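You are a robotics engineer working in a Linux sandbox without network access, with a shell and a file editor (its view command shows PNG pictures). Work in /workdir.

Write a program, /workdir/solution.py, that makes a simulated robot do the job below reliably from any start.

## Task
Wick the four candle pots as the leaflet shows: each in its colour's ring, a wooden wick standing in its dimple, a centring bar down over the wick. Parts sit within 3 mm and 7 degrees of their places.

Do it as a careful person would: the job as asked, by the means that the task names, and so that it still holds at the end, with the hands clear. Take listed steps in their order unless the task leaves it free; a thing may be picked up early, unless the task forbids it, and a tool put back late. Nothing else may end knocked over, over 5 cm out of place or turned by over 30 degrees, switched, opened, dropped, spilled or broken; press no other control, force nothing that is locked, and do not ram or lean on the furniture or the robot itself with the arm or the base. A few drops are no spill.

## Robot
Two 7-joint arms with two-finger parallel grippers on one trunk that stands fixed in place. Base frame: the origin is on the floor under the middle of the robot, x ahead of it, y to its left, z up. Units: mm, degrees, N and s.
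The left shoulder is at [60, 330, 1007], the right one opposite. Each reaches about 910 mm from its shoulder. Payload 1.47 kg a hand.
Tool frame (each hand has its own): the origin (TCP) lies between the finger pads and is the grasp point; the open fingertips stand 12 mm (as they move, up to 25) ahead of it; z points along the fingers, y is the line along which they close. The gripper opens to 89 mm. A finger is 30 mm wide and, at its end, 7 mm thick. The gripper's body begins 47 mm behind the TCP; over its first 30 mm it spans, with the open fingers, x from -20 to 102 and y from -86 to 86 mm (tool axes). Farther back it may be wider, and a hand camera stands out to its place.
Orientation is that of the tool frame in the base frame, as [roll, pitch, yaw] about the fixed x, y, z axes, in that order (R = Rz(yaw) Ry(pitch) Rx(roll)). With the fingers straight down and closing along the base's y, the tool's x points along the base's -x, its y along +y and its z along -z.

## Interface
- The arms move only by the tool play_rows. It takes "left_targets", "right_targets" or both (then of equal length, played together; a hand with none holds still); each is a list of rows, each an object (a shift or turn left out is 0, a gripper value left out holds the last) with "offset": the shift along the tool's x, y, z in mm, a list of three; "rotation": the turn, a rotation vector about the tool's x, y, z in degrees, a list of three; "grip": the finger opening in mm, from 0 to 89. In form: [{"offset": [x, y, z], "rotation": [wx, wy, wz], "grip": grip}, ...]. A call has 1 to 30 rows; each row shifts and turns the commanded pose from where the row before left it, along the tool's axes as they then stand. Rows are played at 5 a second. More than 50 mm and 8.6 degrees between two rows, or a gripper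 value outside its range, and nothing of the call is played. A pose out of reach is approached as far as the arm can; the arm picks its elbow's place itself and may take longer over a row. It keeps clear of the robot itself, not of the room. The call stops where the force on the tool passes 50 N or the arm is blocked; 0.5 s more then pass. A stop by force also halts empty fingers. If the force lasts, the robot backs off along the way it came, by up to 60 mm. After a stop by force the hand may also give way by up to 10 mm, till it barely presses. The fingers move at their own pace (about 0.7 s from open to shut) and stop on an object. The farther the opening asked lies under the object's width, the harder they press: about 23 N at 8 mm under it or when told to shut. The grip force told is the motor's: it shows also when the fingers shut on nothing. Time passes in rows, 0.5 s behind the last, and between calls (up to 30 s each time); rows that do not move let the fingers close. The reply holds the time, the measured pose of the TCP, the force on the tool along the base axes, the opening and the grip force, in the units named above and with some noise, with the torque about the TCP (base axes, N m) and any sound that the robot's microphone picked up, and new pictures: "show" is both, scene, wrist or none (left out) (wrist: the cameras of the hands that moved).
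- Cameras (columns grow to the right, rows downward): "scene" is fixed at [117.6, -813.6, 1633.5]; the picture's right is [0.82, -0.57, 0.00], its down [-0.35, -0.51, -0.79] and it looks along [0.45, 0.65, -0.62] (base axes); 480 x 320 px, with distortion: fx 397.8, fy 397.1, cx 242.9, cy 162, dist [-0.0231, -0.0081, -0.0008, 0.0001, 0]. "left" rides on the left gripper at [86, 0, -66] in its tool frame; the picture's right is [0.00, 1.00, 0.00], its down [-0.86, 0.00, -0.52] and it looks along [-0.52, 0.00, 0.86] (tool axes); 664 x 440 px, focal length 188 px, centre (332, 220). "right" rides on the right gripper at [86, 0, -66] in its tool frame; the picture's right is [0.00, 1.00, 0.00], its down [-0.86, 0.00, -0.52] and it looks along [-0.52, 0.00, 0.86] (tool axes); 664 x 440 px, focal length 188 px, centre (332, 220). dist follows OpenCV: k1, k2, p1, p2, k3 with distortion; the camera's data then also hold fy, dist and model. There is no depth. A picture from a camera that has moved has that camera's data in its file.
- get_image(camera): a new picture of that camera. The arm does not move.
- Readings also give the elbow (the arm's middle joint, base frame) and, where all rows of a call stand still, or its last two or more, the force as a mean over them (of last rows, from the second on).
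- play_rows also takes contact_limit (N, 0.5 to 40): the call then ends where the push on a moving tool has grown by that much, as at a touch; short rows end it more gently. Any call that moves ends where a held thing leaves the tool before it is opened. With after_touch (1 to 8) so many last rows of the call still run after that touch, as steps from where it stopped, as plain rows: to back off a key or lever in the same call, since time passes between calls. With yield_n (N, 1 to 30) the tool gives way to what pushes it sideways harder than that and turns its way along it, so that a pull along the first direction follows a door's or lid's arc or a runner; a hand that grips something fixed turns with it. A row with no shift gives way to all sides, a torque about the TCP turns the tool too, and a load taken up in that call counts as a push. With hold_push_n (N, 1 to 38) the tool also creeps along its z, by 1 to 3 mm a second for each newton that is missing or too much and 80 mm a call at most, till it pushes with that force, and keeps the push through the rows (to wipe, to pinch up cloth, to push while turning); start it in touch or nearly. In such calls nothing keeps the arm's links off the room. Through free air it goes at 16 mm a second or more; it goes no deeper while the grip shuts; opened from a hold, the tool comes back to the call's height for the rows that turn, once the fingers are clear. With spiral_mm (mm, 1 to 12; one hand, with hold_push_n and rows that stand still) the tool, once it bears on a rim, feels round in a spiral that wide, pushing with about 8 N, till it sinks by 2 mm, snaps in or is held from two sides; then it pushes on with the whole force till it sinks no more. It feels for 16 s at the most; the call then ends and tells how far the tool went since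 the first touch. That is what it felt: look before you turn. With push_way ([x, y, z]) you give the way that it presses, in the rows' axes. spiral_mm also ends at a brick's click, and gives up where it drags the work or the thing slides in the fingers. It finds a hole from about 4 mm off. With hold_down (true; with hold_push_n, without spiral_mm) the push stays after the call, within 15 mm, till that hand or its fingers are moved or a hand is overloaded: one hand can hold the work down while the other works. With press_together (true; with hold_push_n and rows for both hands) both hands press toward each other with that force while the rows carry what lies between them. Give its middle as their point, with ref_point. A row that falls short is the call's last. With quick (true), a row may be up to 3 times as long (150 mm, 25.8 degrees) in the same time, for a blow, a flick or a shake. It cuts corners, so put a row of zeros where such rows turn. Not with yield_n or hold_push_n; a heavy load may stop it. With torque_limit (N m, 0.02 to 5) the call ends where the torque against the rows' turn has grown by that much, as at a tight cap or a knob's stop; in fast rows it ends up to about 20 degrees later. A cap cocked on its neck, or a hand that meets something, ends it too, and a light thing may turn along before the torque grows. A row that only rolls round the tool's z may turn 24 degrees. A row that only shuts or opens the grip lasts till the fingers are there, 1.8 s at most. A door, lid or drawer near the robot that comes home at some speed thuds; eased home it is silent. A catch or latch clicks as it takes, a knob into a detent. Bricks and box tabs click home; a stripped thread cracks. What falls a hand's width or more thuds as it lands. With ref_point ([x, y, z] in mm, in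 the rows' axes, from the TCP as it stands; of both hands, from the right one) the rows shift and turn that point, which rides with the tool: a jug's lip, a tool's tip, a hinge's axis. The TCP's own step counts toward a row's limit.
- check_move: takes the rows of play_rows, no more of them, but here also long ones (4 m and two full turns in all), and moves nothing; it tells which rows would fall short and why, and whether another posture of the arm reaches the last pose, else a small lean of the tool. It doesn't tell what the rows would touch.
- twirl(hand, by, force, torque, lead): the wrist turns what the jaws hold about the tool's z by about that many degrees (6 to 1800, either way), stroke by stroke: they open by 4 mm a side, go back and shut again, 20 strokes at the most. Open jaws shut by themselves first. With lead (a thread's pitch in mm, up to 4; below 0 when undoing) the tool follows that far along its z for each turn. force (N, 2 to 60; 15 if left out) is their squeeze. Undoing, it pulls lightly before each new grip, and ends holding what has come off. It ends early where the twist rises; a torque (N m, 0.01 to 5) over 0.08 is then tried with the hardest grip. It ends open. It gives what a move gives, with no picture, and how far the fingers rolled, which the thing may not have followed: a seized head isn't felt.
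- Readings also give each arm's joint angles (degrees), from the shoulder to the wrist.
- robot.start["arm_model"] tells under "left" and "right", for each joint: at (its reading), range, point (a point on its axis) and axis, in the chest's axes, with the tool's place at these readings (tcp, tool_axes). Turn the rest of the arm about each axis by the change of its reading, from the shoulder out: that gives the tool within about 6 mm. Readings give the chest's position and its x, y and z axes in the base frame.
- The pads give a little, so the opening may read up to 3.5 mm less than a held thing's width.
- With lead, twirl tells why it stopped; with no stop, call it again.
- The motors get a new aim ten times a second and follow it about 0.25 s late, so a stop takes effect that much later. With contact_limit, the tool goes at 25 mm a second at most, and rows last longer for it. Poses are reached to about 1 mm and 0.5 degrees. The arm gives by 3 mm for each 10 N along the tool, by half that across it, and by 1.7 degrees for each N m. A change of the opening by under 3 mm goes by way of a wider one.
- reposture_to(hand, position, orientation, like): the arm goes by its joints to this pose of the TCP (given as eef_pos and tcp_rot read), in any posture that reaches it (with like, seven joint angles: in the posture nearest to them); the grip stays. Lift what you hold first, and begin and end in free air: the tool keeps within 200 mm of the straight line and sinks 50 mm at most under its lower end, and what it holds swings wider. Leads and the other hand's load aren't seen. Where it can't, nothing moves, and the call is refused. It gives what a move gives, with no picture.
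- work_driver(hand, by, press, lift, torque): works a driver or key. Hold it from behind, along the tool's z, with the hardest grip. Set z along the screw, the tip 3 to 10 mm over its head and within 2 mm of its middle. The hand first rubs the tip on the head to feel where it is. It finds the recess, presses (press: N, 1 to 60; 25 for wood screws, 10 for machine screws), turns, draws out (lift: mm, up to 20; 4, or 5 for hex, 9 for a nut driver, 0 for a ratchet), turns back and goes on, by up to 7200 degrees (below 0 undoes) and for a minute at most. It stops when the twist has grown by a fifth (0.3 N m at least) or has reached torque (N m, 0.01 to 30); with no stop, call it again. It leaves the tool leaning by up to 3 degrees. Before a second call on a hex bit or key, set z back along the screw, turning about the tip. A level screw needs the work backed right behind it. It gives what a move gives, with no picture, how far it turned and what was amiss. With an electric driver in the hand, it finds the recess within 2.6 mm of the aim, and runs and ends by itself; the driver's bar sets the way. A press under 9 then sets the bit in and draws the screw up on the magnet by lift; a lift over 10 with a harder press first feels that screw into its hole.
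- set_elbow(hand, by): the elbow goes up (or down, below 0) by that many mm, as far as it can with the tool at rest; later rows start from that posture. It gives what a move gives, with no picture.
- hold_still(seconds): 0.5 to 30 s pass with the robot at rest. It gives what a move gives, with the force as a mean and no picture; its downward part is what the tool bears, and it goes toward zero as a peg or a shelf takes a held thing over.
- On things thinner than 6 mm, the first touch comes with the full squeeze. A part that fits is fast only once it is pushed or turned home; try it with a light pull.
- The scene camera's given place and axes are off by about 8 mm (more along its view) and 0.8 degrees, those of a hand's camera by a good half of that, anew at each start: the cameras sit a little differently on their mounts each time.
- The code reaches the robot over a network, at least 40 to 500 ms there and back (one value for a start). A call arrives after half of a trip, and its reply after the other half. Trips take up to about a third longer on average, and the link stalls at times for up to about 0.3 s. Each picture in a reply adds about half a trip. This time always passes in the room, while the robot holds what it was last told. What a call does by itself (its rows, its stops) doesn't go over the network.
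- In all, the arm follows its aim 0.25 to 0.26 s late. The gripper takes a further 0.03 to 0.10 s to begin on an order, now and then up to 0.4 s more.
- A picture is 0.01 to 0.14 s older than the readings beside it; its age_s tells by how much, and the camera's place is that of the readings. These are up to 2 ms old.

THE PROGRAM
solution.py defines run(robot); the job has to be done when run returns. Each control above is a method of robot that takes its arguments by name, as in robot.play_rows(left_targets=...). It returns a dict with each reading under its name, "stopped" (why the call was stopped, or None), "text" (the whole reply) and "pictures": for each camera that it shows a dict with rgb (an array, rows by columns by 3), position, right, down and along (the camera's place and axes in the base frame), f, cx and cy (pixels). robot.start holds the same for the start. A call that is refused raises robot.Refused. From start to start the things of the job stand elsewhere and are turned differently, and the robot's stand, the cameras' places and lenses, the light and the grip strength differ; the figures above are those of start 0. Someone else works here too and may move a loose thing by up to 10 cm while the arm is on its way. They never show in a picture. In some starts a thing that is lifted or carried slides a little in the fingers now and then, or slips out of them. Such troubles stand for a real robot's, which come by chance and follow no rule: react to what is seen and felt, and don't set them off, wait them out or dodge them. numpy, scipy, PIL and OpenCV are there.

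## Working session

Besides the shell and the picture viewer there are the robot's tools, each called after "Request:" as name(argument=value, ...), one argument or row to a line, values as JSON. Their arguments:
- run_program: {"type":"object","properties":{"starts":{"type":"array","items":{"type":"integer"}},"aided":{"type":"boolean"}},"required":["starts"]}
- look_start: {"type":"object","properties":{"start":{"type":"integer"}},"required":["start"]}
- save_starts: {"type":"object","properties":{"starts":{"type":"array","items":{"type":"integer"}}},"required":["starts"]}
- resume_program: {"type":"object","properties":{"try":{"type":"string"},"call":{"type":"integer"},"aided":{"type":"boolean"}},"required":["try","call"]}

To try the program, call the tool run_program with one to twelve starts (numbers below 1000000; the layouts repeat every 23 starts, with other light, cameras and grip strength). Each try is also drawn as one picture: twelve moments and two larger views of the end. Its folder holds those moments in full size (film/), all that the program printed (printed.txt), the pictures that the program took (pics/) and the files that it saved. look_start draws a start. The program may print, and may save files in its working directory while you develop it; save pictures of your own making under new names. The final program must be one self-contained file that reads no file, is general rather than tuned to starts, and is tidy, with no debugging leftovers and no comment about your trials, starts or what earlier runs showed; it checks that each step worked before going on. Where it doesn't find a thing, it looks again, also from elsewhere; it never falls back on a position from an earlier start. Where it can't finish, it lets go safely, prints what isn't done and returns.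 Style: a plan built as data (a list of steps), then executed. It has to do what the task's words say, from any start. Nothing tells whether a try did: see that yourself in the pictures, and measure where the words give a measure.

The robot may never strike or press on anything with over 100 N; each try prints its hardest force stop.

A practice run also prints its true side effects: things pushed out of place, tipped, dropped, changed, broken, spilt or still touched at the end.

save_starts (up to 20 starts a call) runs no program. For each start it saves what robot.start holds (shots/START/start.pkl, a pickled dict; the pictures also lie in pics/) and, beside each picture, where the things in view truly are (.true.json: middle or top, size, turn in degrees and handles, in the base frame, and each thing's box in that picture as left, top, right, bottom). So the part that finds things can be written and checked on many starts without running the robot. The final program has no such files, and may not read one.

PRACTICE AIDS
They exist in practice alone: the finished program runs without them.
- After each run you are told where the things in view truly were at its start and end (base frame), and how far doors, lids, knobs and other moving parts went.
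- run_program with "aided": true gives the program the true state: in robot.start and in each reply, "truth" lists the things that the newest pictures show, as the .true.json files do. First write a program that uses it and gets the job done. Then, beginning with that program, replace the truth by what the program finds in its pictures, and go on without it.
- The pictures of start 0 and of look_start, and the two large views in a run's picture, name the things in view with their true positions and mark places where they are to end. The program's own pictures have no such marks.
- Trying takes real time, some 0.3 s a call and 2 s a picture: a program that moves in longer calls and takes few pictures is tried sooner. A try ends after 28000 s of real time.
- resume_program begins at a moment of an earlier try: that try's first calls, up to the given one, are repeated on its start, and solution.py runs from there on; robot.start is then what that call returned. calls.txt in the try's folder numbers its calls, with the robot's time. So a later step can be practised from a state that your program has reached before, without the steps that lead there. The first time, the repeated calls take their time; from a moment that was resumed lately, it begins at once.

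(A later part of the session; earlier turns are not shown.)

```bash
cd /workdir && sed -n 830,1257p dev/core.py
```

```text
            fits += [fit._replace(edge=fit.edge - ASKEW) for fit in askew]
        for wanted in [part] + [other for other in like if not other.pose]:
            for fit in unexplained():
                if part.shows_in(fit, 0.06) and fit.colour > 0.4:
                    self.update(wanted, fit.pose)
                    break
        return not part.doubted

    def update(self, part, pose):
        if part is self.rack and part.pose:
            if part.distance(pose) < 2:
                pose = part.pose
            for rider in self.seated.values():
                rider.pose = pose @ part.pose.inverse() @ rider.pose
        part.pose, part.doubted = pose, False

    def find(self, part):
        """Look for a part round where it was last, then all over the counter."""
        rests, part.doubted = len(part.kind.rests), True
        for offsets in (((-70, -55), (-30, 0), (-70, 55)), ((-20, 70), (-100, 0), (-20, -70))) if part.pose else ():
            middle = part.middle
            views, area = self.views_round(middle, offsets), (middle[:2] - 140, middle[:2] + 140)
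            if self.identify(part, views, area, rests, (0,) if part is self.rack else (0, 18, 62), 5):
                break
        else:
            if not self.arm.part:
                self.use(self.right)
            shift = 35 * unit(100 * part.setbacks - 70) + 10 * UP
            if not self.identify(part, self.overview(shift), WORK_AREA, rests):
                part.pose = part.pose if part is self.rack else None
                raise Setback(f"the {part.name} is nowhere to be seen")
        if 20 < part.pose.tilt < 160:
            self.tell_ends(part)

    def tell_ends(self, part):
        """Settle which way round a part lies or leans, from views along it; from above both ways look alike."""
        shape, centre = part.shape, part.pose @ (UP * part.kind.height / 2)
        yaw = np.degrees(np.arctan2(*part.pose.turn[1::-1, 2]))
        views = self.views_from([hand_pose(*(centre + way * unit(yaw) - 20 * X), 15 * self.arm.sign, 30)
                                 for way in (140, 0, -140)])
        self.obstruct(views, part, shun_its_like=True)
        fits = [shape.fit(part.pose.turned(180 * about, centre), views, (9, 9, 9), (10, 10, 10), stiffness=0.002)
                for about in (0 * UP, UP, unit(yaw + 90))]
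        fits = [fit._replace(edge=fit.edge - ASKEW) for fit in fits]
        for way in (yaw, yaw + 180):
            flat = shape.resting(rot(UP * way) @ part.kind.rests[1][0], *centre[:2])
            fits.append(shape.fit(flat, views, (9, 9, 0), (0, 0, 10)))
        part.pose = max(fits, key=lambda fit: fit.score).pose

    def map_clutter(self, views):
        """Take as clutter, 75 mm high, every patch past which no view sees wood and that no part explains."""
        xs, ys = np.arange(600, 900, Relief.CELL), np.arange(-680, 380, Relief.CELL)
        self.clutter = self.clutter[:0]
        spots, relief = grid(xs, ys, [COUNTER + 36]), self.relief()
        away = np.array([level_distance(spots, view.camera.place) + 1000 * (1 - view.free[view.pixels(spots)])
                         for view in views])
        steep = away < away.min(0) + 80
        bare = np.any(steep & [view.bare[view.pixels(spots)] for view in views], 0)
        covered = (away.min(0) < 1000) & ~bare & (relief.maps[-1][relief.cells(spots)] == COUNTER)
        covered = cv2.morphologyEx(covered.reshape(len(xs), -1).astype("u1"), cv2.MORPH_OPEN, np.ones((21, 21)))
        self.clutter = spots[cv2.dilate(covered, np.ones((9, 9))).ravel() > 0] + UP * 39

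    def survey(self):
        if self.rack.pose:
            return True
        self.attempt(self.left.move, hand_pose(*WAY_OUT["left"][-1]))
        self.attempt(self.right.straighten)
        for shift in ((0, 0, 0), (20, 40, 15), (-20, -40, 0)):
            try:
                views = self.overview(np.array(shift))
            except Setback as setback:
                print(f"  {setback}")
                continue
            complete = all([self.identify(part, views, WORK_AREA) for part in [self.rack] + self.parts if part.doubted])
            self.map_clutter(views)
            if complete:
                break
        return not self.rack.doubted

    # Choosing how to handle a part.

    def seat_site(self, part, colour):
        ring = self.rack.pose @ ring_place(colour)
        under = ring if part.kind.name == "pot" else self.seated["pot", colour].top
        place = np.array([*under[:2], COUNTER + part.kind.seat])
        if part.kind.name != "bar":
            return Site(place, UP, ring_points(1, 0, 36), [0 * X], colour)
        across = self.rack.pose.turn[:, 1]
        return Site(place, UP, [across, -across], [X * roll for roll in range(-8, 9, 2)], colour)

    def spare_sites(self, part, turns, nearest=3, farther=6):
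        """Bare places near the robot for a part to rest with one of these turns: the nearest, and some farther."""
        relief, room = self.relief(part), np.vstack([ring_points(radius, COUNTER + 2, 24) for radius in (0, 14, 28, 42)])
        spots = [spot for spot in grid(range(550, 660, 25), range(-480, 90, 25), [0]) if relief.margin(room + spot) >= 15]
        spots.sort(key=lambda spot: level_distance(spot, part.middle))
        sites = []
        for (x, y, _), turn in itertools.product(spots[:nearest] + spots[5::len(spots) // 6 + 1][:farther], turns):
            axis = turn[:, 2]
            closings = ring_points(1, 0, 18) if abs(axis[2]) > 0.9 else [normed(np.cross(axis, up)) for up in (UP, -UP)]
            tilts = [Y * pitch for pitch in ((0, -8, 8) if part.fallen else (0,))]
            z = COUNTER + (OVERHANG + 2) * (part.fallen and part.kind.name == "bar")
            sites.append(Site(part.shape.resting(turn, x, y, z).place, axis, closings, tilts, None))
        return sites

    def ranked_grips(self, arm, part):
        """The grips that this arm can use, the best first."""
        everything, others, grips = self.relief(), self.relief(part), []
        for pose, width, final in part.grips():
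            if any(abs(pose.turn - other.turn).max() < 0.15 and level_distance(pose.place, other.place) < 8
                   for other in self.blocked):
                continue
            value = merit(arm, pose, open_for(width), others, 50)
            if value > -np.inf and everything.margin(pose @ hand_points(open_for(width))):
                lean = np.degrees(np.arcsin(pose.turn[2, 0]))
                grips.append(Grip(value - 0.12 * abs(lean - part.kind.lean) - 2 * (not final), arm, pose, width, final))
        return sorted(grips, key=lambda grip: -grip.merit)

    def moves(self, arm, part, grips, sites):
        """The moves by which these grips bring a part to one of these sites."""
        holds, relief = set(), self.relief_at(part, sites[0].seat) if sites else None
        for grip in grips if sites else ():
            held = part.held_by(grip.pose)
            hold = (grip.width, *held.turn[:, 2].round(2), *held.place.round())
            if hold not in holds and (grip.final or not sites[0].seat):
                holds.add(hold)
                if release := best_release(arm, part, held, grip.width, sites, relief):
                    yield Move(grip.merit + release.merit, grip, release.pose @ held)

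    def can_be_raised(self, part, pose):
        """Whether a fallen part, if it lay in this pose, could be given a quarter turn towards upright on the spot."""
        now, part.pose = part.pose, pose
        sites = self.spare_sites(part, part.turns(part.stance - 1), nearest=1, farther=0)
        raised = any(any(self.moves(arm, part, self.ranked_grips(arm, part), sites)) for arm in self.arms)
        part.pose = now
        return raised

    def choose(self, part, colour):
        """A grip and where to go with it: the seat if one move can reach it, else rests that lead towards it."""
        grips = {arm: self.ranked_grips(arm, part) for arm in self.arms}
        targets = [([self.seat_site(part, colour)], self.right)] if colour and not part.fallen else []
        for stance in range(max(part.stance, 1)):
            targets += itertools.product([self.spare_sites(part, part.turns(stance))], self.arms)
        for sites, arm in targets:
            if moves := list(self.moves(arm, part, grips[arm], sites)):
                return max(moves, key=lambda move: move.merit).grip, sites
        for arm in self.arms if part.fallen else ():
            options = [(move, site) for site in self.spare_sites(part, part.turns(part.stance))
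                       for move in itertools.islice(self.moves(arm, part, grips[arm], [site]), 1)]
            for move, site in sorted(options, key=lambda option: -option[0].merit):
                level = rot(np.degrees(np.cross(move.end.turn[:, 2], site.axis))) @ move.end.turn
                if self.can_be_raised(part, part.shape.resting(level, *(move.end @ part.shape.middle)[:2])):
                    return move.grip, [site]
        self.blocked, part.doubted = [], True
        raise Setback(f"there is no way to take the {part.name} as it lies")

    # Handling.

    def measure(self, part, view):
        """Fit a resting part near where it is believed to be."""
        spin = 8 if part.kind.name in ("bar", "rack") or part.pose.tilt > 15 else 0
        self.obstruct([view], part)
        return part.shape.fit(part.pose, [view], (10, 10, 0), (0, 0, spin), stiffness=0.003)

    def confirm(self, part, view):
        """Measure a resting part anew; tell how far that is from where it was believed to be."""
        fit = self.measure(part, view)
        if not part.shows_in(fit):
            part.doubted = True
            raise Setback(f"the {part.name} is not where it was")
        moved = part.distance(fit.pose)
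        self.update(part, fit.pose)
        return moved

    def pick(self, part, grip):
        arm, relative = grip.arm, part.pose.inverse() @ grip.pose
        self.use(arm)
        arm.unwind()
        self.blocked.append(grip.pose)
        arm.travel(grip.pose.shifted(UP * 45 - 10 * unit(arm.heading(grip.pose.turn))), grip=open_for(grip.width))
        if all(self.confirm(part, arm.look()) > 2.5 for _ in range(3)):
            raise Setback(f"the {part.name} does not keep still")
        hand = part.pose @ relative
        arm.move(hand.shifted(UP * 32))
        arm.aim(hand.shifted(UP * 32))
        if arm.move(hand, guard=4) and arm.pose.place[2] > hand.place[2] + 2:
            part.doubted = True
            raise Setback(f"the hand met something on the way to the {part.name}")
        believed = part.pose
        if self.confirm(part, arm.look()) > 4:
            raise Setback(f"the {part.name} has shifted")
        part.pose, part.doubted = believed, True
        arm.set_fingers(max(grip.width - 9, 0))
        if abs(arm.opening - grip.width) > 4:
            raise Setback(f"the fingers did not close on the {part.name}")
        self.blocked.pop()
        arm.part, arm.width = part, grip.width
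        arm.taken = arm.held = part.held_by(arm.pose)
        arm.move(arm.pose.shifted(UP * 20), pace=10)
        if not self.check_hold(arm.look(), 6):
            self.put_back()
            raise Setback(f"the {part.name} slid in the fingers as it was lifted")

    def check_hold(self, view, limit):
        """Measure how the part lies in the fingers; tell whether it is seen there and has slid less than a limit."""
        arm, part = self.arm, self.arm.part
        shape = part.shape_from_above if arm.held.turn[0, 2] > 0.1 and not part.fallen else part.shape
        stiffness = np.array([0.006, 0.01, 0.002, 0, 0.0035, 0]) + 0.008 * part.fallen
        pad, axes = arm.held.inverse() @ (UP * 18), frame(UP, arm.pose.turn[:, 1])
        fit = shape.fit(arm.pose @ arm.held, [view], (14, 0.5, 14), (0, 25, 0), axes, pad, stiffness)
        arm.held = arm.pose.inverse() @ fit.pose
        slide = np.linalg.norm(arm.held @ shape.skin - arm.taken @ shape.skin, axis=1).max()
        return slide < limit and (part.fallen or part.shows_in(fit, -0.06))

    def carry(self, hand):
        """Take the held part to a hand pose, high enough to pass over what is on the way."""
        arm = self.arm
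        relief, start = self.relief(arm.part), arm.pose.at_height(hand.place[2])
        points = np.vstack([hand_points(arm.width), arm.held @ arm.part.shape.body[::23]])
        lift = max(relief.lift(pose @ points) for pose in arm.path(start, hand, 12))
        arm.travel(hand, max(hand.place[2] + max(lift + CLEARANCE, 0), min(arm.pose.place[2], hand.place[2] + 60)))

    def check_rack(self, view):
        """If enough of the rack shows in a view and it is not where it was, find it again."""
        if view.free[view.pixels(self.rack.pose @ self.rack.shape.skin)].mean() > 0.4:
            fit = self.measure(self.rack, view)
            if not self.rack.shows_in(fit) or self.rack.distance(fit.pose) > 5:
                print("  the rack is not where it was")
                self.find(self.rack)

    def lower(self, release):
        """Bring the held part down from over its site until it bears; tell whether it got all the way."""
        arm, part, site = self.arm, self.arm.part, release.site
        entry, hand = release.entry, release.pose
        if site.seat and part.kind.name == "bar":
            entry = entry.shifted((self.seated["wick", site.seat].top - site.place) * [1, 1, 0])
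        arm.move(entry)
        arm.aim(entry)
        above = hand.place[2] + (9 if part.kind.name == "bar" else 11)
        if arm.move(entry.at_height(above), guard=3) or arm.move(hand.at_height(above), guard=4):
            return False
        arm.aim(hand.at_height(above))
        for _ in range(4):
            if not arm.move(arm.pose.at_height(hand.place[2] - 10), guard=3):
                return False
            if arm.pose.place[2] < hand.place[2] + 2 or not site.seat:
                break
            arm.read(self.robot.hold_still(seconds=0.5))
            sideways = arm.force * [1, 1, 0]
            arm.move(arm.pose.shifted(UP + sideways * 0.8 / max(np.linalg.norm(sideways), 1)))
        return arm.pose.place[2] < hand.place[2] + part.kind.slack

    def set_down(self, sites):
        """Carry the held part to one of these sites and let go of it there; tell whether that could be done."""
        arm, part, seat = self.arm, self.arm.part, sites[0].seat

        def plan(earlier=None):
            now = [self.seat_site(part, seat)] if seat else [earlier.site] if earlier else sites
            if earlier:
                now = [now[0]._replace(closings=[max(now[0].closings, key=lambda closing: closing @ earlier.closing)])]
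            return best_release(arm, part, arm.held, arm.width, now, self.relief_at(part, seat))

        def station():
            return arm.within_reach(release.entry.shifted(UP * 14))

        touches, release = 0, plan()
        for arrival in range(6):
            if not release or touches == 3:
                break
            arm.unwind()
            self.carry(station())
            view = arm.look()
            if not self.check_hold(view, 12):
                raise Setback(f"the {part.name} slid in the fingers on its way")
            if seat and not arrival:
                self.check_rack(view)
            release = plan(release) or plan()
            if not release or not arm.near(station(), 12):
                continue
            if self.lower(release):
                self.let_go()
                arm.move(arm.within_reach(arm.pose.shifted(UP * 12)))
                arm.move(arm.within_reach(release.entry.at_height(max(release.entry.place[2], arm.pose.place[2] + 18))))
                return True
            print(f"  the {part.name} did not come to bear at its place")
            touches += 1
            arm.move(release.entry.at_height(arm.pose.place[2] + 2))
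            arm.move(release.entry)
        return False

    def let_go(self):
        self.arm.part_with()
        self.arm.set_fingers(self.arm.width + LET_GO)

    def put_back(self):
        """Lower what the hand holds, straight down until it bears, and let go of it."""
        arm = self.arm
        if arm.part:
            room = (arm.pose @ hand_points(arm.width))[:, 2].min() - COUNTER
            arm.move(arm.pose.shifted(UP * (2 - room)), guard=3)
            self.let_go()

    def move_aside(self):
        """Bring what the hand holds over a bare place."""
        arm, part = self.arm, self.arm.part
        if part:
            part.pose = arm.pose @ arm.held
            relief = self.relief(part)
            hands = [arm.pose.turned(UP * twist, part.middle).shifted(site.place - part.pose.place + UP * 10)
                     for site in self.spare_sites(part, [part.pose.turn]) for twist in range(-120, 121, 30)]
            if hands:
                best = max(hands, key=lambda hand: merit(arm, hand, arm.width + LET_GO, relief, 40)
                           - 0.01 * level_distance(hand.place, arm.pose.place))
                arm.move(arm.within_reach(arm.pose.shifted(UP * CLEARANCE)))
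                self.carry(best.shifted(UP * 30))

    def sits(self, part, colour, views):
        """Measure a part at its seat, and tell whether it sits well."""
        seat = Pose(self.seat_site(part, colour).place, self.rack.pose.turn)
        shift, spin, side, rise = SEAT_CHECKS[part.kind.name]
        self.obstruct(views, part)
        fit = part.shape.fit(seat, views, shift, spin, seat.turn, np.zeros(3), stiffness=0.003)
        off = fit.pose @ (UP * part.kind.height) - seat @ (UP * part.kind.height)
        askew = np.linalg.norm(rotvec(fit.pose.turn @ seat.turn.T))
        part.pose, part.doubted = fit.pose, True
        if not part.shows_in(fit):
            print(f"  the {part.name} is not seen at the {colour} ring")
        elif np.hypot(*off[:2]) > side or off[2] > rise or askew > 5.5:
            print(f"  at the {colour} ring the {part.name} is {np.linalg.norm(off):.1f} mm and {askew:.0f} degrees off")
        else:
            part.doubted = False
        return not part.doubted

    def review(self, colour):
        """Look over what is seated at a ring; from the first wrong part up it counts as not seated."""
        views = self.views_round(self.rack.pose @ ring_place(colour), [(-65, -40), (-45, 40)])
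        self.check_rack(views[0])
        sound = True
        for kind in STACK:
            part = self.seated.get((kind, colour))
            if part and not (sound := sound and self.sits(part, colour, views)):
                del self.seated[kind, colour]

    def seat(self, kind, colour):
        """Bring a part to its seat and see that it sits there."""
        for _ in range(ATTEMPTS):
            if (kind, colour) in self.seated or not self.rack.pose:
                break
            if any((below, colour) not in self.seated for below in STACK[:STACK.index(kind)]):
                return False
            part = self.next_part(kind, colour)
            if part.setbacks >= PATIENCE:
                return False
            if self.arm.part or not self.attempt(self.handle, part, colour if part.suits(kind, colour) else None):
                part.setbacks += 1
                self.recover()
        return (kind, colour) in self.seated

    def next_part(self, kind, colour):
        """The part to handle next for a seat: one that is in the way there, else the handiest of those that suit."""
        ring = self.rack.pose @ ring_place(colour)
        loose = [part for part in self.parts if part not in self.seated.values()]
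        suited = [part for part in loose if part.suits(kind, colour)]

        def lying_on(place, parts):
            return [part for part in parts if part.pose and level_distance(part.middle, place) < 45
                    and part.middle[2] > place[2] + 5]

        if in_the_way := lying_on(ring, loose):
            return max(in_the_way, key=lambda part: part.middle[2])
        return min(suited, key=lambda part: (part.setbacks // 3, (False, False, 0) if part.doubted else (
            any(lying_on(part.middle, suited)), part.fallen, level_distance(part.middle, ring))))

    def handle(self, part, colour):
        """Make one move with a part: find it, take it off a ring or to a handier place, or seat it at this colour."""
        for lost in (self.rack, part):
            if lost.doubted:
                return self.find(lost)
        grip, sites = self.choose(part, colour)
        self.pick(part, grip)
        seat, done = sites[0].seat, self.set_down(sites)
        if not done:
            self.recover()
        elif seat and self.sits(part, seat, [self.arm.look()] + self.views_round(sites[0].place, [(-55, 30)])):
            self.seated[part.kind.name, seat] = part
            self.rack.shape = rack_shape([filled for _, filled in self.seated])
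            return True
        if seat:
            self.review(seat)
        return done and not seat

    def recover(self):
        """Get the hand empty and clear after a setback."""
        arm = self.arm
        if not arm.part and arm.opening < 80:
            self.attempt(arm.set_fingers, arm.opening + LET_GO)
        for step in (self.move_aside, self.put_back, arm.rise, arm.unwind):
            self.attempt(step)

    def inspect(self):
        """Look the rack over once more."""
        for colour in COLOURS if self.rack.pose else ():
            self.review(colour)
        return len(self.seated) == len(self.parts)

    def attempt(self, action, *arguments):
        """Tell whether an action ran through, and was not found wanting."""
        try:
            return action(*arguments) is not False
        except (Setback, self.robot.Refused) as setback:
            print(f"  {setback}")
            return False

    def do(self, action, *arguments):
        done = self.attempt(getattr(self, action), *arguments)
        if not done:
            self.recover()
        print(f"{' '.join([action, *arguments])}: {'done' if done else 'not done'}")
        return done


def run(robot):
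    job = Job(robot)
    for _ in range(ROUNDS):
        if all([job.do(*step) for step in PLAN]):
            break
    job.do("withdraw")
    missing = [f"{kind} at the {colour} ring" for kind in STACK for colour in COLOURS if (kind, colour) not in job.seated]
    print("Not in place: " + ", ".join(missing) if missing else "All four pots are wicked.")
```

```bash
cd /workdir && cat dev/tail.py; echo ------; cat dev/drop.py; echo ------; cat dev/drop2.py; echo -----; cat dev/mc.py; echo ------; cat dev/mc2.py; echo -----; cat dev/plan0.py; echo ----; cat dev/measure.py
```

```text
# ======================= debug tail (never in the final file)
import pickle as _pk, traceback as _tb
np.set_printoptions(suppress=True, precision=1, linewidth=200)
_log = open("log.txt", "w"); _ev = open("events.txt", "w"); _D = {"n": 0, "calls": 0, "T": []}
def _L(*a): print(*a, file=_log, flush=True)
_print = print
def print(*a, **k):
    if "file" in k: return _print(*a, **k)
    _print(*a, file=_log, flush=True)
    if not str(a[0]).endswith(": done"):
        _print("[%d]" % _D["calls"], *a, file=_ev, flush=True)
        if str(a[0]).startswith(("All four", "Not in")): _print(*a)
_read = Arm.read
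def _r(self, reply):
    _read(self, reply); _D["calls"] += reply is not self.robot.start
    if reply.get("truth"): _D["T"] = reply["truth"]
    extra = [l for l in reply.get("text", "").split("\n") if l and not l.startswith(("left_", "right_", "time", "chest", "stopped", "pictures", "right joints", "left joints", "truth"))]
    s = ""
    if self.part and reply.get("truth"):
        ts = [t for t in reply["truth"] if self.part.kind.name in t["name"] and "tilt" in t]
        if ts:
            c = self.pose @ self.held @ (UP * self.part.kind.height / 2)
            t = min(ts, key=lambda t: np.linalg.norm(t["centre"] - c)); s = "heldErr %s tilt %s" % (t["centre"] - c, t["tilt"])
    _L("   #%d %s t%.1f" % (_D["calls"], self.side[0], reply["time"]), self.pose.place, "h%.0f l%.0f w%.1f" % (self.heading(self.pose.turn), np.degrees(np.arcsin(self.pose.turn[2, 0])), self.opening), "F", self.force, "st%.0f" % self.stretch(self.pose), (reply.get("stopped") or "").replace("the force on the tool changed by as much as was asked", "touch")[:70], s, extra or "", "J", np.round(reply[self.side + "_joint angles"]).astype(int), reply["left_elbow"] if self.side == "left" else "")
    if _D["calls"] > _D.get("max", 700) and not _D.get("cap"): _D["cap"] = 1; _print("call cap"); import os, sys; sys.stdout.flush(); raise SystemExit
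    if any("lean" in e or "sound" in e for e in extra): print(extra)
Arm.read = _r
_look = Arm.look
def _lk(self):
    v = _look(self)
    _pk.dump(dict(pic={k: x for k, x in self.reply["pictures"][self.side].items()}, place=self.pose.place, turn=self.pose.turn, opening=self.opening, mount=self.mount, wood=self.wood, truth=self.reply.get("truth"), call=_D["calls"], side=self.side,
                  held=(self.part.name, self.held.place, self.held.turn) if self.part else None), open("v%04d.pkl" % _D["calls"], "wb"))
    return v
Arm.look = _lk
_fit = Shape.fit
def _f(self, pose, views, shift, spin=(0, 0, 0), *a, **k):
    r = _fit(self, pose, views, shift, spin, *a, **k)
    who = _tb.extract_stack(limit=2)[0].name
    if who != "search": _L("     fit", who, HUES[self.hue[0]] if len(set(self.hue)) == 1 else "rack", len(views), r.pose.place, "d", r.pose @ self.middle - pose @ self.middle, rotvec(r.pose.turn @ pose.turn.T), "e%.2f c%.2f" % (r.edge, r.colour))
    return r
Shape.fit = _f
_choose = Job.choose
def _c(self, part, colour):
    g, s = _choose(self, part, colour)
    _L("  choose", part.name, part.pose.place, "tilt %.0f" % part.pose.tilt, g.arm.side, "h%.0f l%.0f w%d m%.1f" % (g.arm.heading(g.pose.turn), np.degrees(np.arcsin(g.pose.turn[2, 0])), g.width, g.merit), "->", s[0].place, s[0].seat)
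    if not s[0].seat: print("relay", part.name, g.arm.side[0], "w%d t%.0f>%.0f" % (g.width, part.pose.tilt, angle(s[0].axis, UP)))
    return g, s
Job.choose = _c
_update = Job.update
def _u(self, part, pose):
    if part.doubted: _L("     found", part.name, pose.place, "tilt %.0f" % pose.tilt)
    _update(self, part, pose)
Job.update = _u
_straighten = Arm.straighten
def _uw(self):
    j = self.reply[self.side + "_joint angles"]
    _straighten(self)
    if _D["calls"] > 3: print("unwound", j, self.reply[self.side + "_joint angles"][:3])
Arm.straighten = _uw
_ch = Job.check_hold
def _chh(self, view, limit):
    a = self.arm.held; ok = _ch(self, view, limit); b = self.arm.held; m = self.arm.part.shape.middle
    d, r = np.linalg.norm(a @ m - b @ m), np.linalg.norm(rotvec(a.turn.T @ b.turn))
    if d > 3 or r > 4: print("slid %s %.0fmm %.0fdeg" % (self.arm.part.name, d, r))
    return ok
Job.check_hold = _chh
------

# ======================= drop harness (practice only): opens the fingers for a moment while a part is carried
_D["max"] = 1000; _D["picks"] = 0; _D["since"] = 0; _D["dropped"] = set()
_pick = Job.pick
def _pk2(self, part, grip):
    if "rng" not in _D:
        _D["rng"] = np.random.default_rng(int(abs(self.robot.start["right_eef_pos"][0] * 10 + self.robot.start["pictures"]["scene"]["position"][0] * 100)))
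        _D["kinds"] = {}
    g = _D["rng"]; _D["since"] = 0; _D["plan"] = None; k = part.kind.name
    if id(part) not in _D["dropped"] and _D["kinds"].get(k, 0) < (2 if k == "wick" else 1) and g.random() < 0.55:
        _D["dropped"].add(id(part)); _D["kinds"][k] = _D["kinds"].get(k, 0) + 1
        _D["plan"] = (g.choice(["rise", "carry"]), g.random())
    _pick(self, part, grip)
Job.pick = _pk2
_play = Arm.play
def _pl(self, rows, **o):
    plan = _D.get("plan")
    if self.part and plan and not o:
        level = sum(np.linalg.norm((self.pose.turn @ r.get("offset", [0, 0, 0]))[:2]) for r in rows)
        _D["since"] += 1
        if plan[0] == "rise" and _D["since"] == 2 or level > 40:
            _D["plan"] = None; k = min(int(plan[1] * 1.15 * len(rows)), len(rows) - 1)
            rows = [dict(r) for r in rows[:k + 1]] + [{"offset": [0, 0, 0]}, {"grip": float(max(self.width - 9, 0))}, {"offset": [0, 0, 0]}]
            rows[k]["grip"] = float(self.width + 5)
            print("DROP", self.part.name, plan[0], "%.2f" % plan[1])
    _play(self, rows, **o)
Arm.play = _pl
------

# ======================= drop harness (practice only): one wick let go on its way, one bar let go rolled over
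_D["max"] = 1000; _D["n"] = {}; _D["seen"] = set()
_pick = Job.pick
def _pk2(self, part, grip):
    if "rng" not in _D:
        _D["rng"] = g = np.random.default_rng(int(abs(self.robot.start["right_eef_pos"][0] * 10 + self.robot.start["pictures"]["scene"]["position"][0] * 100)))
        _D["which"] = {"wick": (), "bar": (g.integers(2), 2 + g.integers(2)), "pot": ()}
    g = _D["rng"]; _D["plan"] = None; k = part.kind.name
    if id(part) not in _D["seen"]:
        _D["seen"].add(id(part)); _D["n"][k] = _D["n"].get(k, -1) + 1
        if _D["n"][k] in _D["which"][k]: _D["plan"] = (k, g.uniform(0.2, 0.8) if k == "wick" else g.uniform(0, 0.4))
    _pick(self, part, grip)
Job.pick = _pk2
_play = Arm.play
def _pl(self, rows, **o):
    plan = _D.get("plan")
    if self.part and plan and not o and sum(np.linalg.norm((self.pose.turn @ r.get("offset", [0, 0, 0]))[:2]) for r in rows) > 40:
        _D["plan"] = None; k = min(int(plan[1] * len(rows)), len(rows) - 1); still = {"offset": [0, 0, 0]}
        print("DROP", self.part.name, "%.2f" % plan[1])
        rows = [dict(r) for r in rows[:k + 1]]
        if plan[0] == "bar":
            _play(self, rows)
            up = self.pose.turn.T @ (UP * 15 + X * np.clip(590 - self.pose.place[0], 0, 45)); ax = self.held.turn[:, 0]; ax = ax * np.sign((self.pose.turn @ ax)[0]) * 8.4
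            _play(self, [{"offset": up.tolist()}] + [{"rotation": ax.tolist()}] * 9)
            rows = [{"grip": 50.0}, still] + [{"rotation": (-ax).tolist()}] * 9 + [{"grip": 5.0}, still]
        else:
            rows[k]["grip"] = float(self.width + 5); rows += [still, {"grip": 0.0}, still]
    _play(self, rows, **o)
Arm.play = _pl
-----
# Monte-Carlo of the planner: a part displaced (mode move) or fallen (mode fall)
import sys; sys.path.insert(0,'/workdir/dev')
from plan0 import *
from multiprocessing import Pool
cv2.setNumThreads(1); import os; ARMS=int(os.environ.get("ARMS",2))
CLP=np.vstack([np.array([*t['centre'][:2],985])+box_points([(-t['size'][0]/2-3,t['size'][0]/2+3),(-t['size'][1]/2-3,t['size'][1]/2+3),(0,0)],1.4)@rot(UP*t.get('yaw',0)).T for t in CL if t['centre'][0]<950 and 900<t['centre'][2]<1050 and t['size'][0]<300])
def solve(j,part,colour):
    out=''
    for i in range(5):
        try: g,s=j.choose(part,colour)
        except Setback: return out+' NONE',False
        held=part.held_by(g.pose); r=best_release(g.arm,part,held,g.width,s,j.relief_at(part,s[0].seat)); s=r.site
        if not s.seat or g.merit<3: out+=' %s%s(%.0f/%.0f m%.0f>%.0f/%.0f t%.0f)'%('' if g.arm is j.right else 'L','' if s.seat else 'RELAY%d'%g.width,g.arm.heading(g.pose.turn),lean(g.pose),g.merit,g.arm.heading(r.pose.turn),lean(r.pose),(r.pose@held).tilt)
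        part.pose=r.pose@held
        if not s.seat:
            a=part.pose.turn[:,2]; part.pose=part.pose.turned(np.degrees(np.cross(a,s.axis)),part.middle); part.pose=part.shape.resting(part.pose.turn,*part.middle[:2])
        if s.seat: return out,True
    return out+' LOOP',False
def trial(a):
    mode,seed=a; rng=np.random.default_rng(seed); n=seed%23
    j,T=world(n); j.clutter=CLP; j.arms=j.arms[:ARMS]; k=rng.integers(*RANGE); res=[]
    for i,(_,kind,colour) in enumerate(PLAN[1:-1]):
        ring=j.rack.pose@ring_place(colour)
        c=[p for p in j.parts if p.kind.name==kind and p.colour in(None,colour) and p not in j.seated.values() and p.pose]
        if not c: return res
        part=min(c,key=lambda p:level_distance(p.middle,ring))
        if mode=='plain' and kind=='bar' or mode!='plain' and i==k:
            rel=j.relief(part); p0=part.pose
            for _ in range(0 if mode=='plain' else 200):
                if mode=='move': part.pose=p0.shifted(unit(rng.uniform(0,360))*rng.uniform(50,100))
                else:
                    at=p0.place+(ring-p0.place)*rng.uniform(0,1)+rng.normal(size=3)*30
                    part.pose=part.shape.resting(rot(UP*rng.uniform(0,360))@part.kind.rests[rng.integers(len(part.kind.rests))][0],*at[:2])
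                pts=(part.pose@part.shape.body[::7])*[1,1,0]+UP*912
                if 500<part.middle[0]<840 and rel.margin(pts)>=(7 if mode=='move' else 1.5): break
            desc='%d %s %s tilt%.0f yaw%.0f'%(n,kind,part.middle[:2],part.pose.tilt,np.degrees(np.arctan2(*part.pose.turn[1::-1,2 if part.pose.tilt>45 and kind!='bar' else 0])))
            res.append((kind,desc,*solve(j,part,colour)))
            if mode!='plain': return res
        part.pose=Pose(j.seat_site(part,colour).place,j.rack.pose.turn); j.seated[kind,colour]=part
    return res
RANGE=eval(sys.argv[3]) if len(sys.argv)>3 else (0,12)
if __name__=='__main__':
    with Pool() as P: R=[x for r in P.map(trial,[(sys.argv[1],s) for s in range(int(sys.argv[2]))],1) for x in r]
    for k in ('pot','wick','bar'):
        L=[r for r in R if r[0]==k]; print(k,len(L),'failed',sum(not r[3] for r in L),'relay',sum('RELAY' in r[2] for r in L),'left',sum(' L' in r[2] for r in L))
    for r in R:
        if not r[3] or (sys.argv[1]=='plain' and r[2]) or (len(sys.argv)>4 and r[2]): print(r[1],r[2])
------
# fallen parts settled on the true height map (rack, pots), then planned
import sys; sys.path.insert(0,'/workdir/dev')
from mc import *
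def settle(j,part,turn,at):
    H=np.full(Relief.SIZE,COUNTER,'f'); rel=Relief([])
    for p in [j.rack]+j.parts:
        if p is not part and p.pose: pts=p.pose@p.shape.body; np.maximum.at(H,rel.cells(pts),pts[:,2])
    H=cv2.morphologyEx(H,cv2.MORPH_CLOSE,np.ones((2,2)))
    body=part.shape.body[::3]; com={'wick':UP*26,'pot':UP*22,'bar':UP*8}[part.kind.name]
    best=None
    long=turn[:,0] if part.kind.name=='bar' else turn[:,2]
    ax=np.cross(UP,long); ax=ax/np.linalg.norm(ax) if np.linalg.norm(ax)>.1 else X
    for a in range(-24,25,1):
        T=rot(ax*a)@turn; pts=(body-com)@T.T+[*at,0]
        z=(H[rel.cells(pts)]-pts[:,2]).max()
        if best is None or z<best[0]-1e-6: best=(z,a,Pose(np.array([*at,z])-T@com,T))
    return best
def scene(seed):
    rng=np.random.default_rng(seed); n=seed%23
    j,T=world(n); j.clutter=CLP; j.arms=j.arms[:ARMS]; k=rng.integers(*RANGE)
    for i,(_,kind,colour) in enumerate(PLAN[1:-1]):
        ring=j.rack.pose@ring_place(colour)
        c=[p for p in j.parts if p.kind.name==kind and p.colour in(None,colour) and p not in j.seated.values() and p.pose]
        if not c: return None
        part=min(c,key=lambda p:level_distance(p.middle,ring))
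        if i==k:
            p0=part.pose
            for _ in range(200):
                at=p0.place+(ring-p0.place)*rng.uniform(0,1)+rng.normal(size=3)*30
                rests=part.kind.rests[int(kind=='wick'):]
                z,a,part.pose=settle(j,part,rot(UP*rng.uniform(0,360))@rests[rng.integers(len(rests))][0],at[:2])
                if 490<part.middle[0]<840 and abs(a)<24 and z<{'wick':940,'bar':940,'pot':960}[kind]: break
            r=j.rack.pose.inverse()@part.middle
            desc='s%d %s %s rack%s tilt%.0f yaw%.0f'%(seed,kind,part.middle,r[:2],part.pose.tilt,np.degrees(np.arctan2(*part.pose.turn[1::-1,2 if part.pose.tilt>45 and kind!='bar' else 0])))
            if kind!='pot':   # the others of its kind are seated first
                rest=[p for p in c if p is not part]
                for col,p in zip([x for x in COLOURS if (kind,x) not in j.seated],rest):
                    p.pose=Pose(j.seat_site(p,col).place,j.rack.pose.turn); j.seated[kind,col]=p
                colour=[x for x in COLOURS if (kind,x) not in j.seated][0]
            return j,part,colour,desc
        part.pose=Pose(j.seat_site(part,colour).place,j.rack.pose.turn); j.seated[kind,colour]=part
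def trial2(seed):
    s=scene(seed)
    if not s: return []
    j,part,colour,desc=s; t=time.process_time(); r=solve(j,part,colour)
    return [(part.kind.name,desc+' %.0fs'%(time.process_time()-t),*r)]
if __name__=='__main__':
    seeds=eval(sys.argv[2]); seeds=range(seeds) if type(seeds)==int else seeds
    with Pool() as P: R=[x for r in P.map(trial2,seeds,1) for x in r]
    for k in ('pot','wick','bar'):
        L=[r for r in R if r[0]==k]
        if L: print(k,len(L),'failed',sum(not r[3] for r in L),'relays',sum(r[2].count('RELAY') for r in L),'left',sum(' L' in r[2] for r in L))
    for r in R:
        if not r[3] or len(sys.argv)>4: print(r[1],r[2][:150])
-----
import sys; sys.path.insert(0,'/workdir/dev')
import pickle, time, json
from core import *
from reach import layout
np.set_printoptions(suppress=True,precision=0)
class R:
    Refused=KeyError
    def __init__(s,n): s.start=pickle.load(open(f'/workdir/shots/{n}/start.pkl','rb'))
def world(n):
    j=Job(R(n)); T=layout(n)
    for t in T:
        nm=t['name']
        k='rack' if 'rack' in nm else 'wick' if nm=='wooden wick' else 'bar' if 'bar' in nm else nm.split()[0]+' pot' if 'candle pot' in nm else None
        if not k: continue
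        p=[p for p in [j.rack]+j.parts if p.name==k and p.pose is None]
        if not p: continue
        pl=np.array([*t['centre'][:2],910.])+(5*unit(t['yaw']+90) if k=='rack' else 0); p[0].pose=Pose(pl,rot(UP*t['yaw'])); p[0].doubted=False
    return j,T
lean=lambda P: np.degrees(np.arcsin(P.turn[2,0]))
CL=[t for t in pickle.load(open('/workdir/runs/008_start2/p065_final.pkl','rb'))['truth'] if 'size' in t and 'foot_top_z' in t and not any(k in t['name'] for k in('pot','wooden wick','bar','rack'))]
if __name__=='__main__':
  print([(t['name'],t['centre'],t['size']) for t in CL])
  for n in map(int,sys.argv[1:]):
    j,T=world(n); out=''; t0=time.time()
    for _,kind,colour in PLAN[1:-1]:
        ring=j.rack.pose@ring_place(colour)
        c=[p for p in j.parts if p.kind.name==kind and p.colour in(None,colour) and p not in j.seated.values() and p.pose]
        if not c: out+=' ?'; j.seated[kind,colour]=Part(kind,wick_shape()); continue
        part=min(c,key=lambda p:level_distance(p.middle,ring))
        for i in range(3):
            try: g,s=j.choose(part,colour)
            except Setback: out+=' NONE%s'%part.pose.place[:2]; break
            held=part.held_by(g.pose); r=best_release(g.arm,part,held,g.width,s,j.relief_at(s,part))
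            for P in (g.pose,r.pose,r.entry):
                pts=P@hand_points(open_for(g.width))
                for t in CL:
                    d=abs((pts-t['centre'])@rot(UP*t.get('yaw',0)))-np.array(t['size'])/2
                    dd=np.linalg.norm(np.maximum(d,0),axis=1).min()
                    if dd<25: out+=' !%s %.0f'%(t['name'][:8],dd)
            if not s.seat or g.merit<4 or r.merit<3: out+=' %s%s%s(%.0f/%.0f m%.0f>%.0f/%.0f r%.0f m%.0f)'%(kind[0],'' if g.arm is j.right else 'L','' if s.seat else 'RELAY%d'%g.width,g.arm.heading(g.pose.turn),lean(g.pose),g.merit,g.arm.heading(r.pose.turn),g.arm.heading(r.entry.turn),(r.pose@held).tilt,r.merit)
            part.pose=r.pose@held
            if s.seat: part.pose=Pose(s.place,j.rack.pose.turn); break
        j.seated[kind,colour]=part
    print(n,out,round(time.time()-t0))
----
"""usage: measure.py file ; each line: start | rack x y turn | pots (pink..blue) x y z | wicks x y z | bars x y z turn"""
import sys, numpy as np
for l in open(sys.argv[1]):
    if not l.strip(): continue
    s, r, p, w, b = l.split('|')
    r = np.array(r.split(), float); p, w = (np.array(v.split(), float).reshape(4, 3) for v in (p, w)); b = np.array(b.split(), float).reshape(4, 4)
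    a = np.radians(r[2]); u = np.array([np.cos(a), np.sin(a)]); n = np.array([-u[1], u[0]])
    rings = r[:2] + np.outer((np.arange(4) - 1.5) * 80, u) + 5 * n
    near = lambda q: np.linalg.norm(q[:, None, :2] - rings, axis=-1)
    assert sorted(near(w).argmin(1)) == sorted(near(b).argmin(1)) == list(near(p).argmin(1)) == [0, 1, 2, 3]
    print(s, 'pots %.1f wicks %.1f bars %.1f mm; bar turn %.0f deg; z' % (near(p).min(1).max(), near(w).min(1).max(), near(b).min(1).max(), abs((b[:, 3] - r[2] + 90) % 180 - 90).max()), *[sorted(set(q[:, 2].astype(int).tolist())) for q in (p, w, b)])
```

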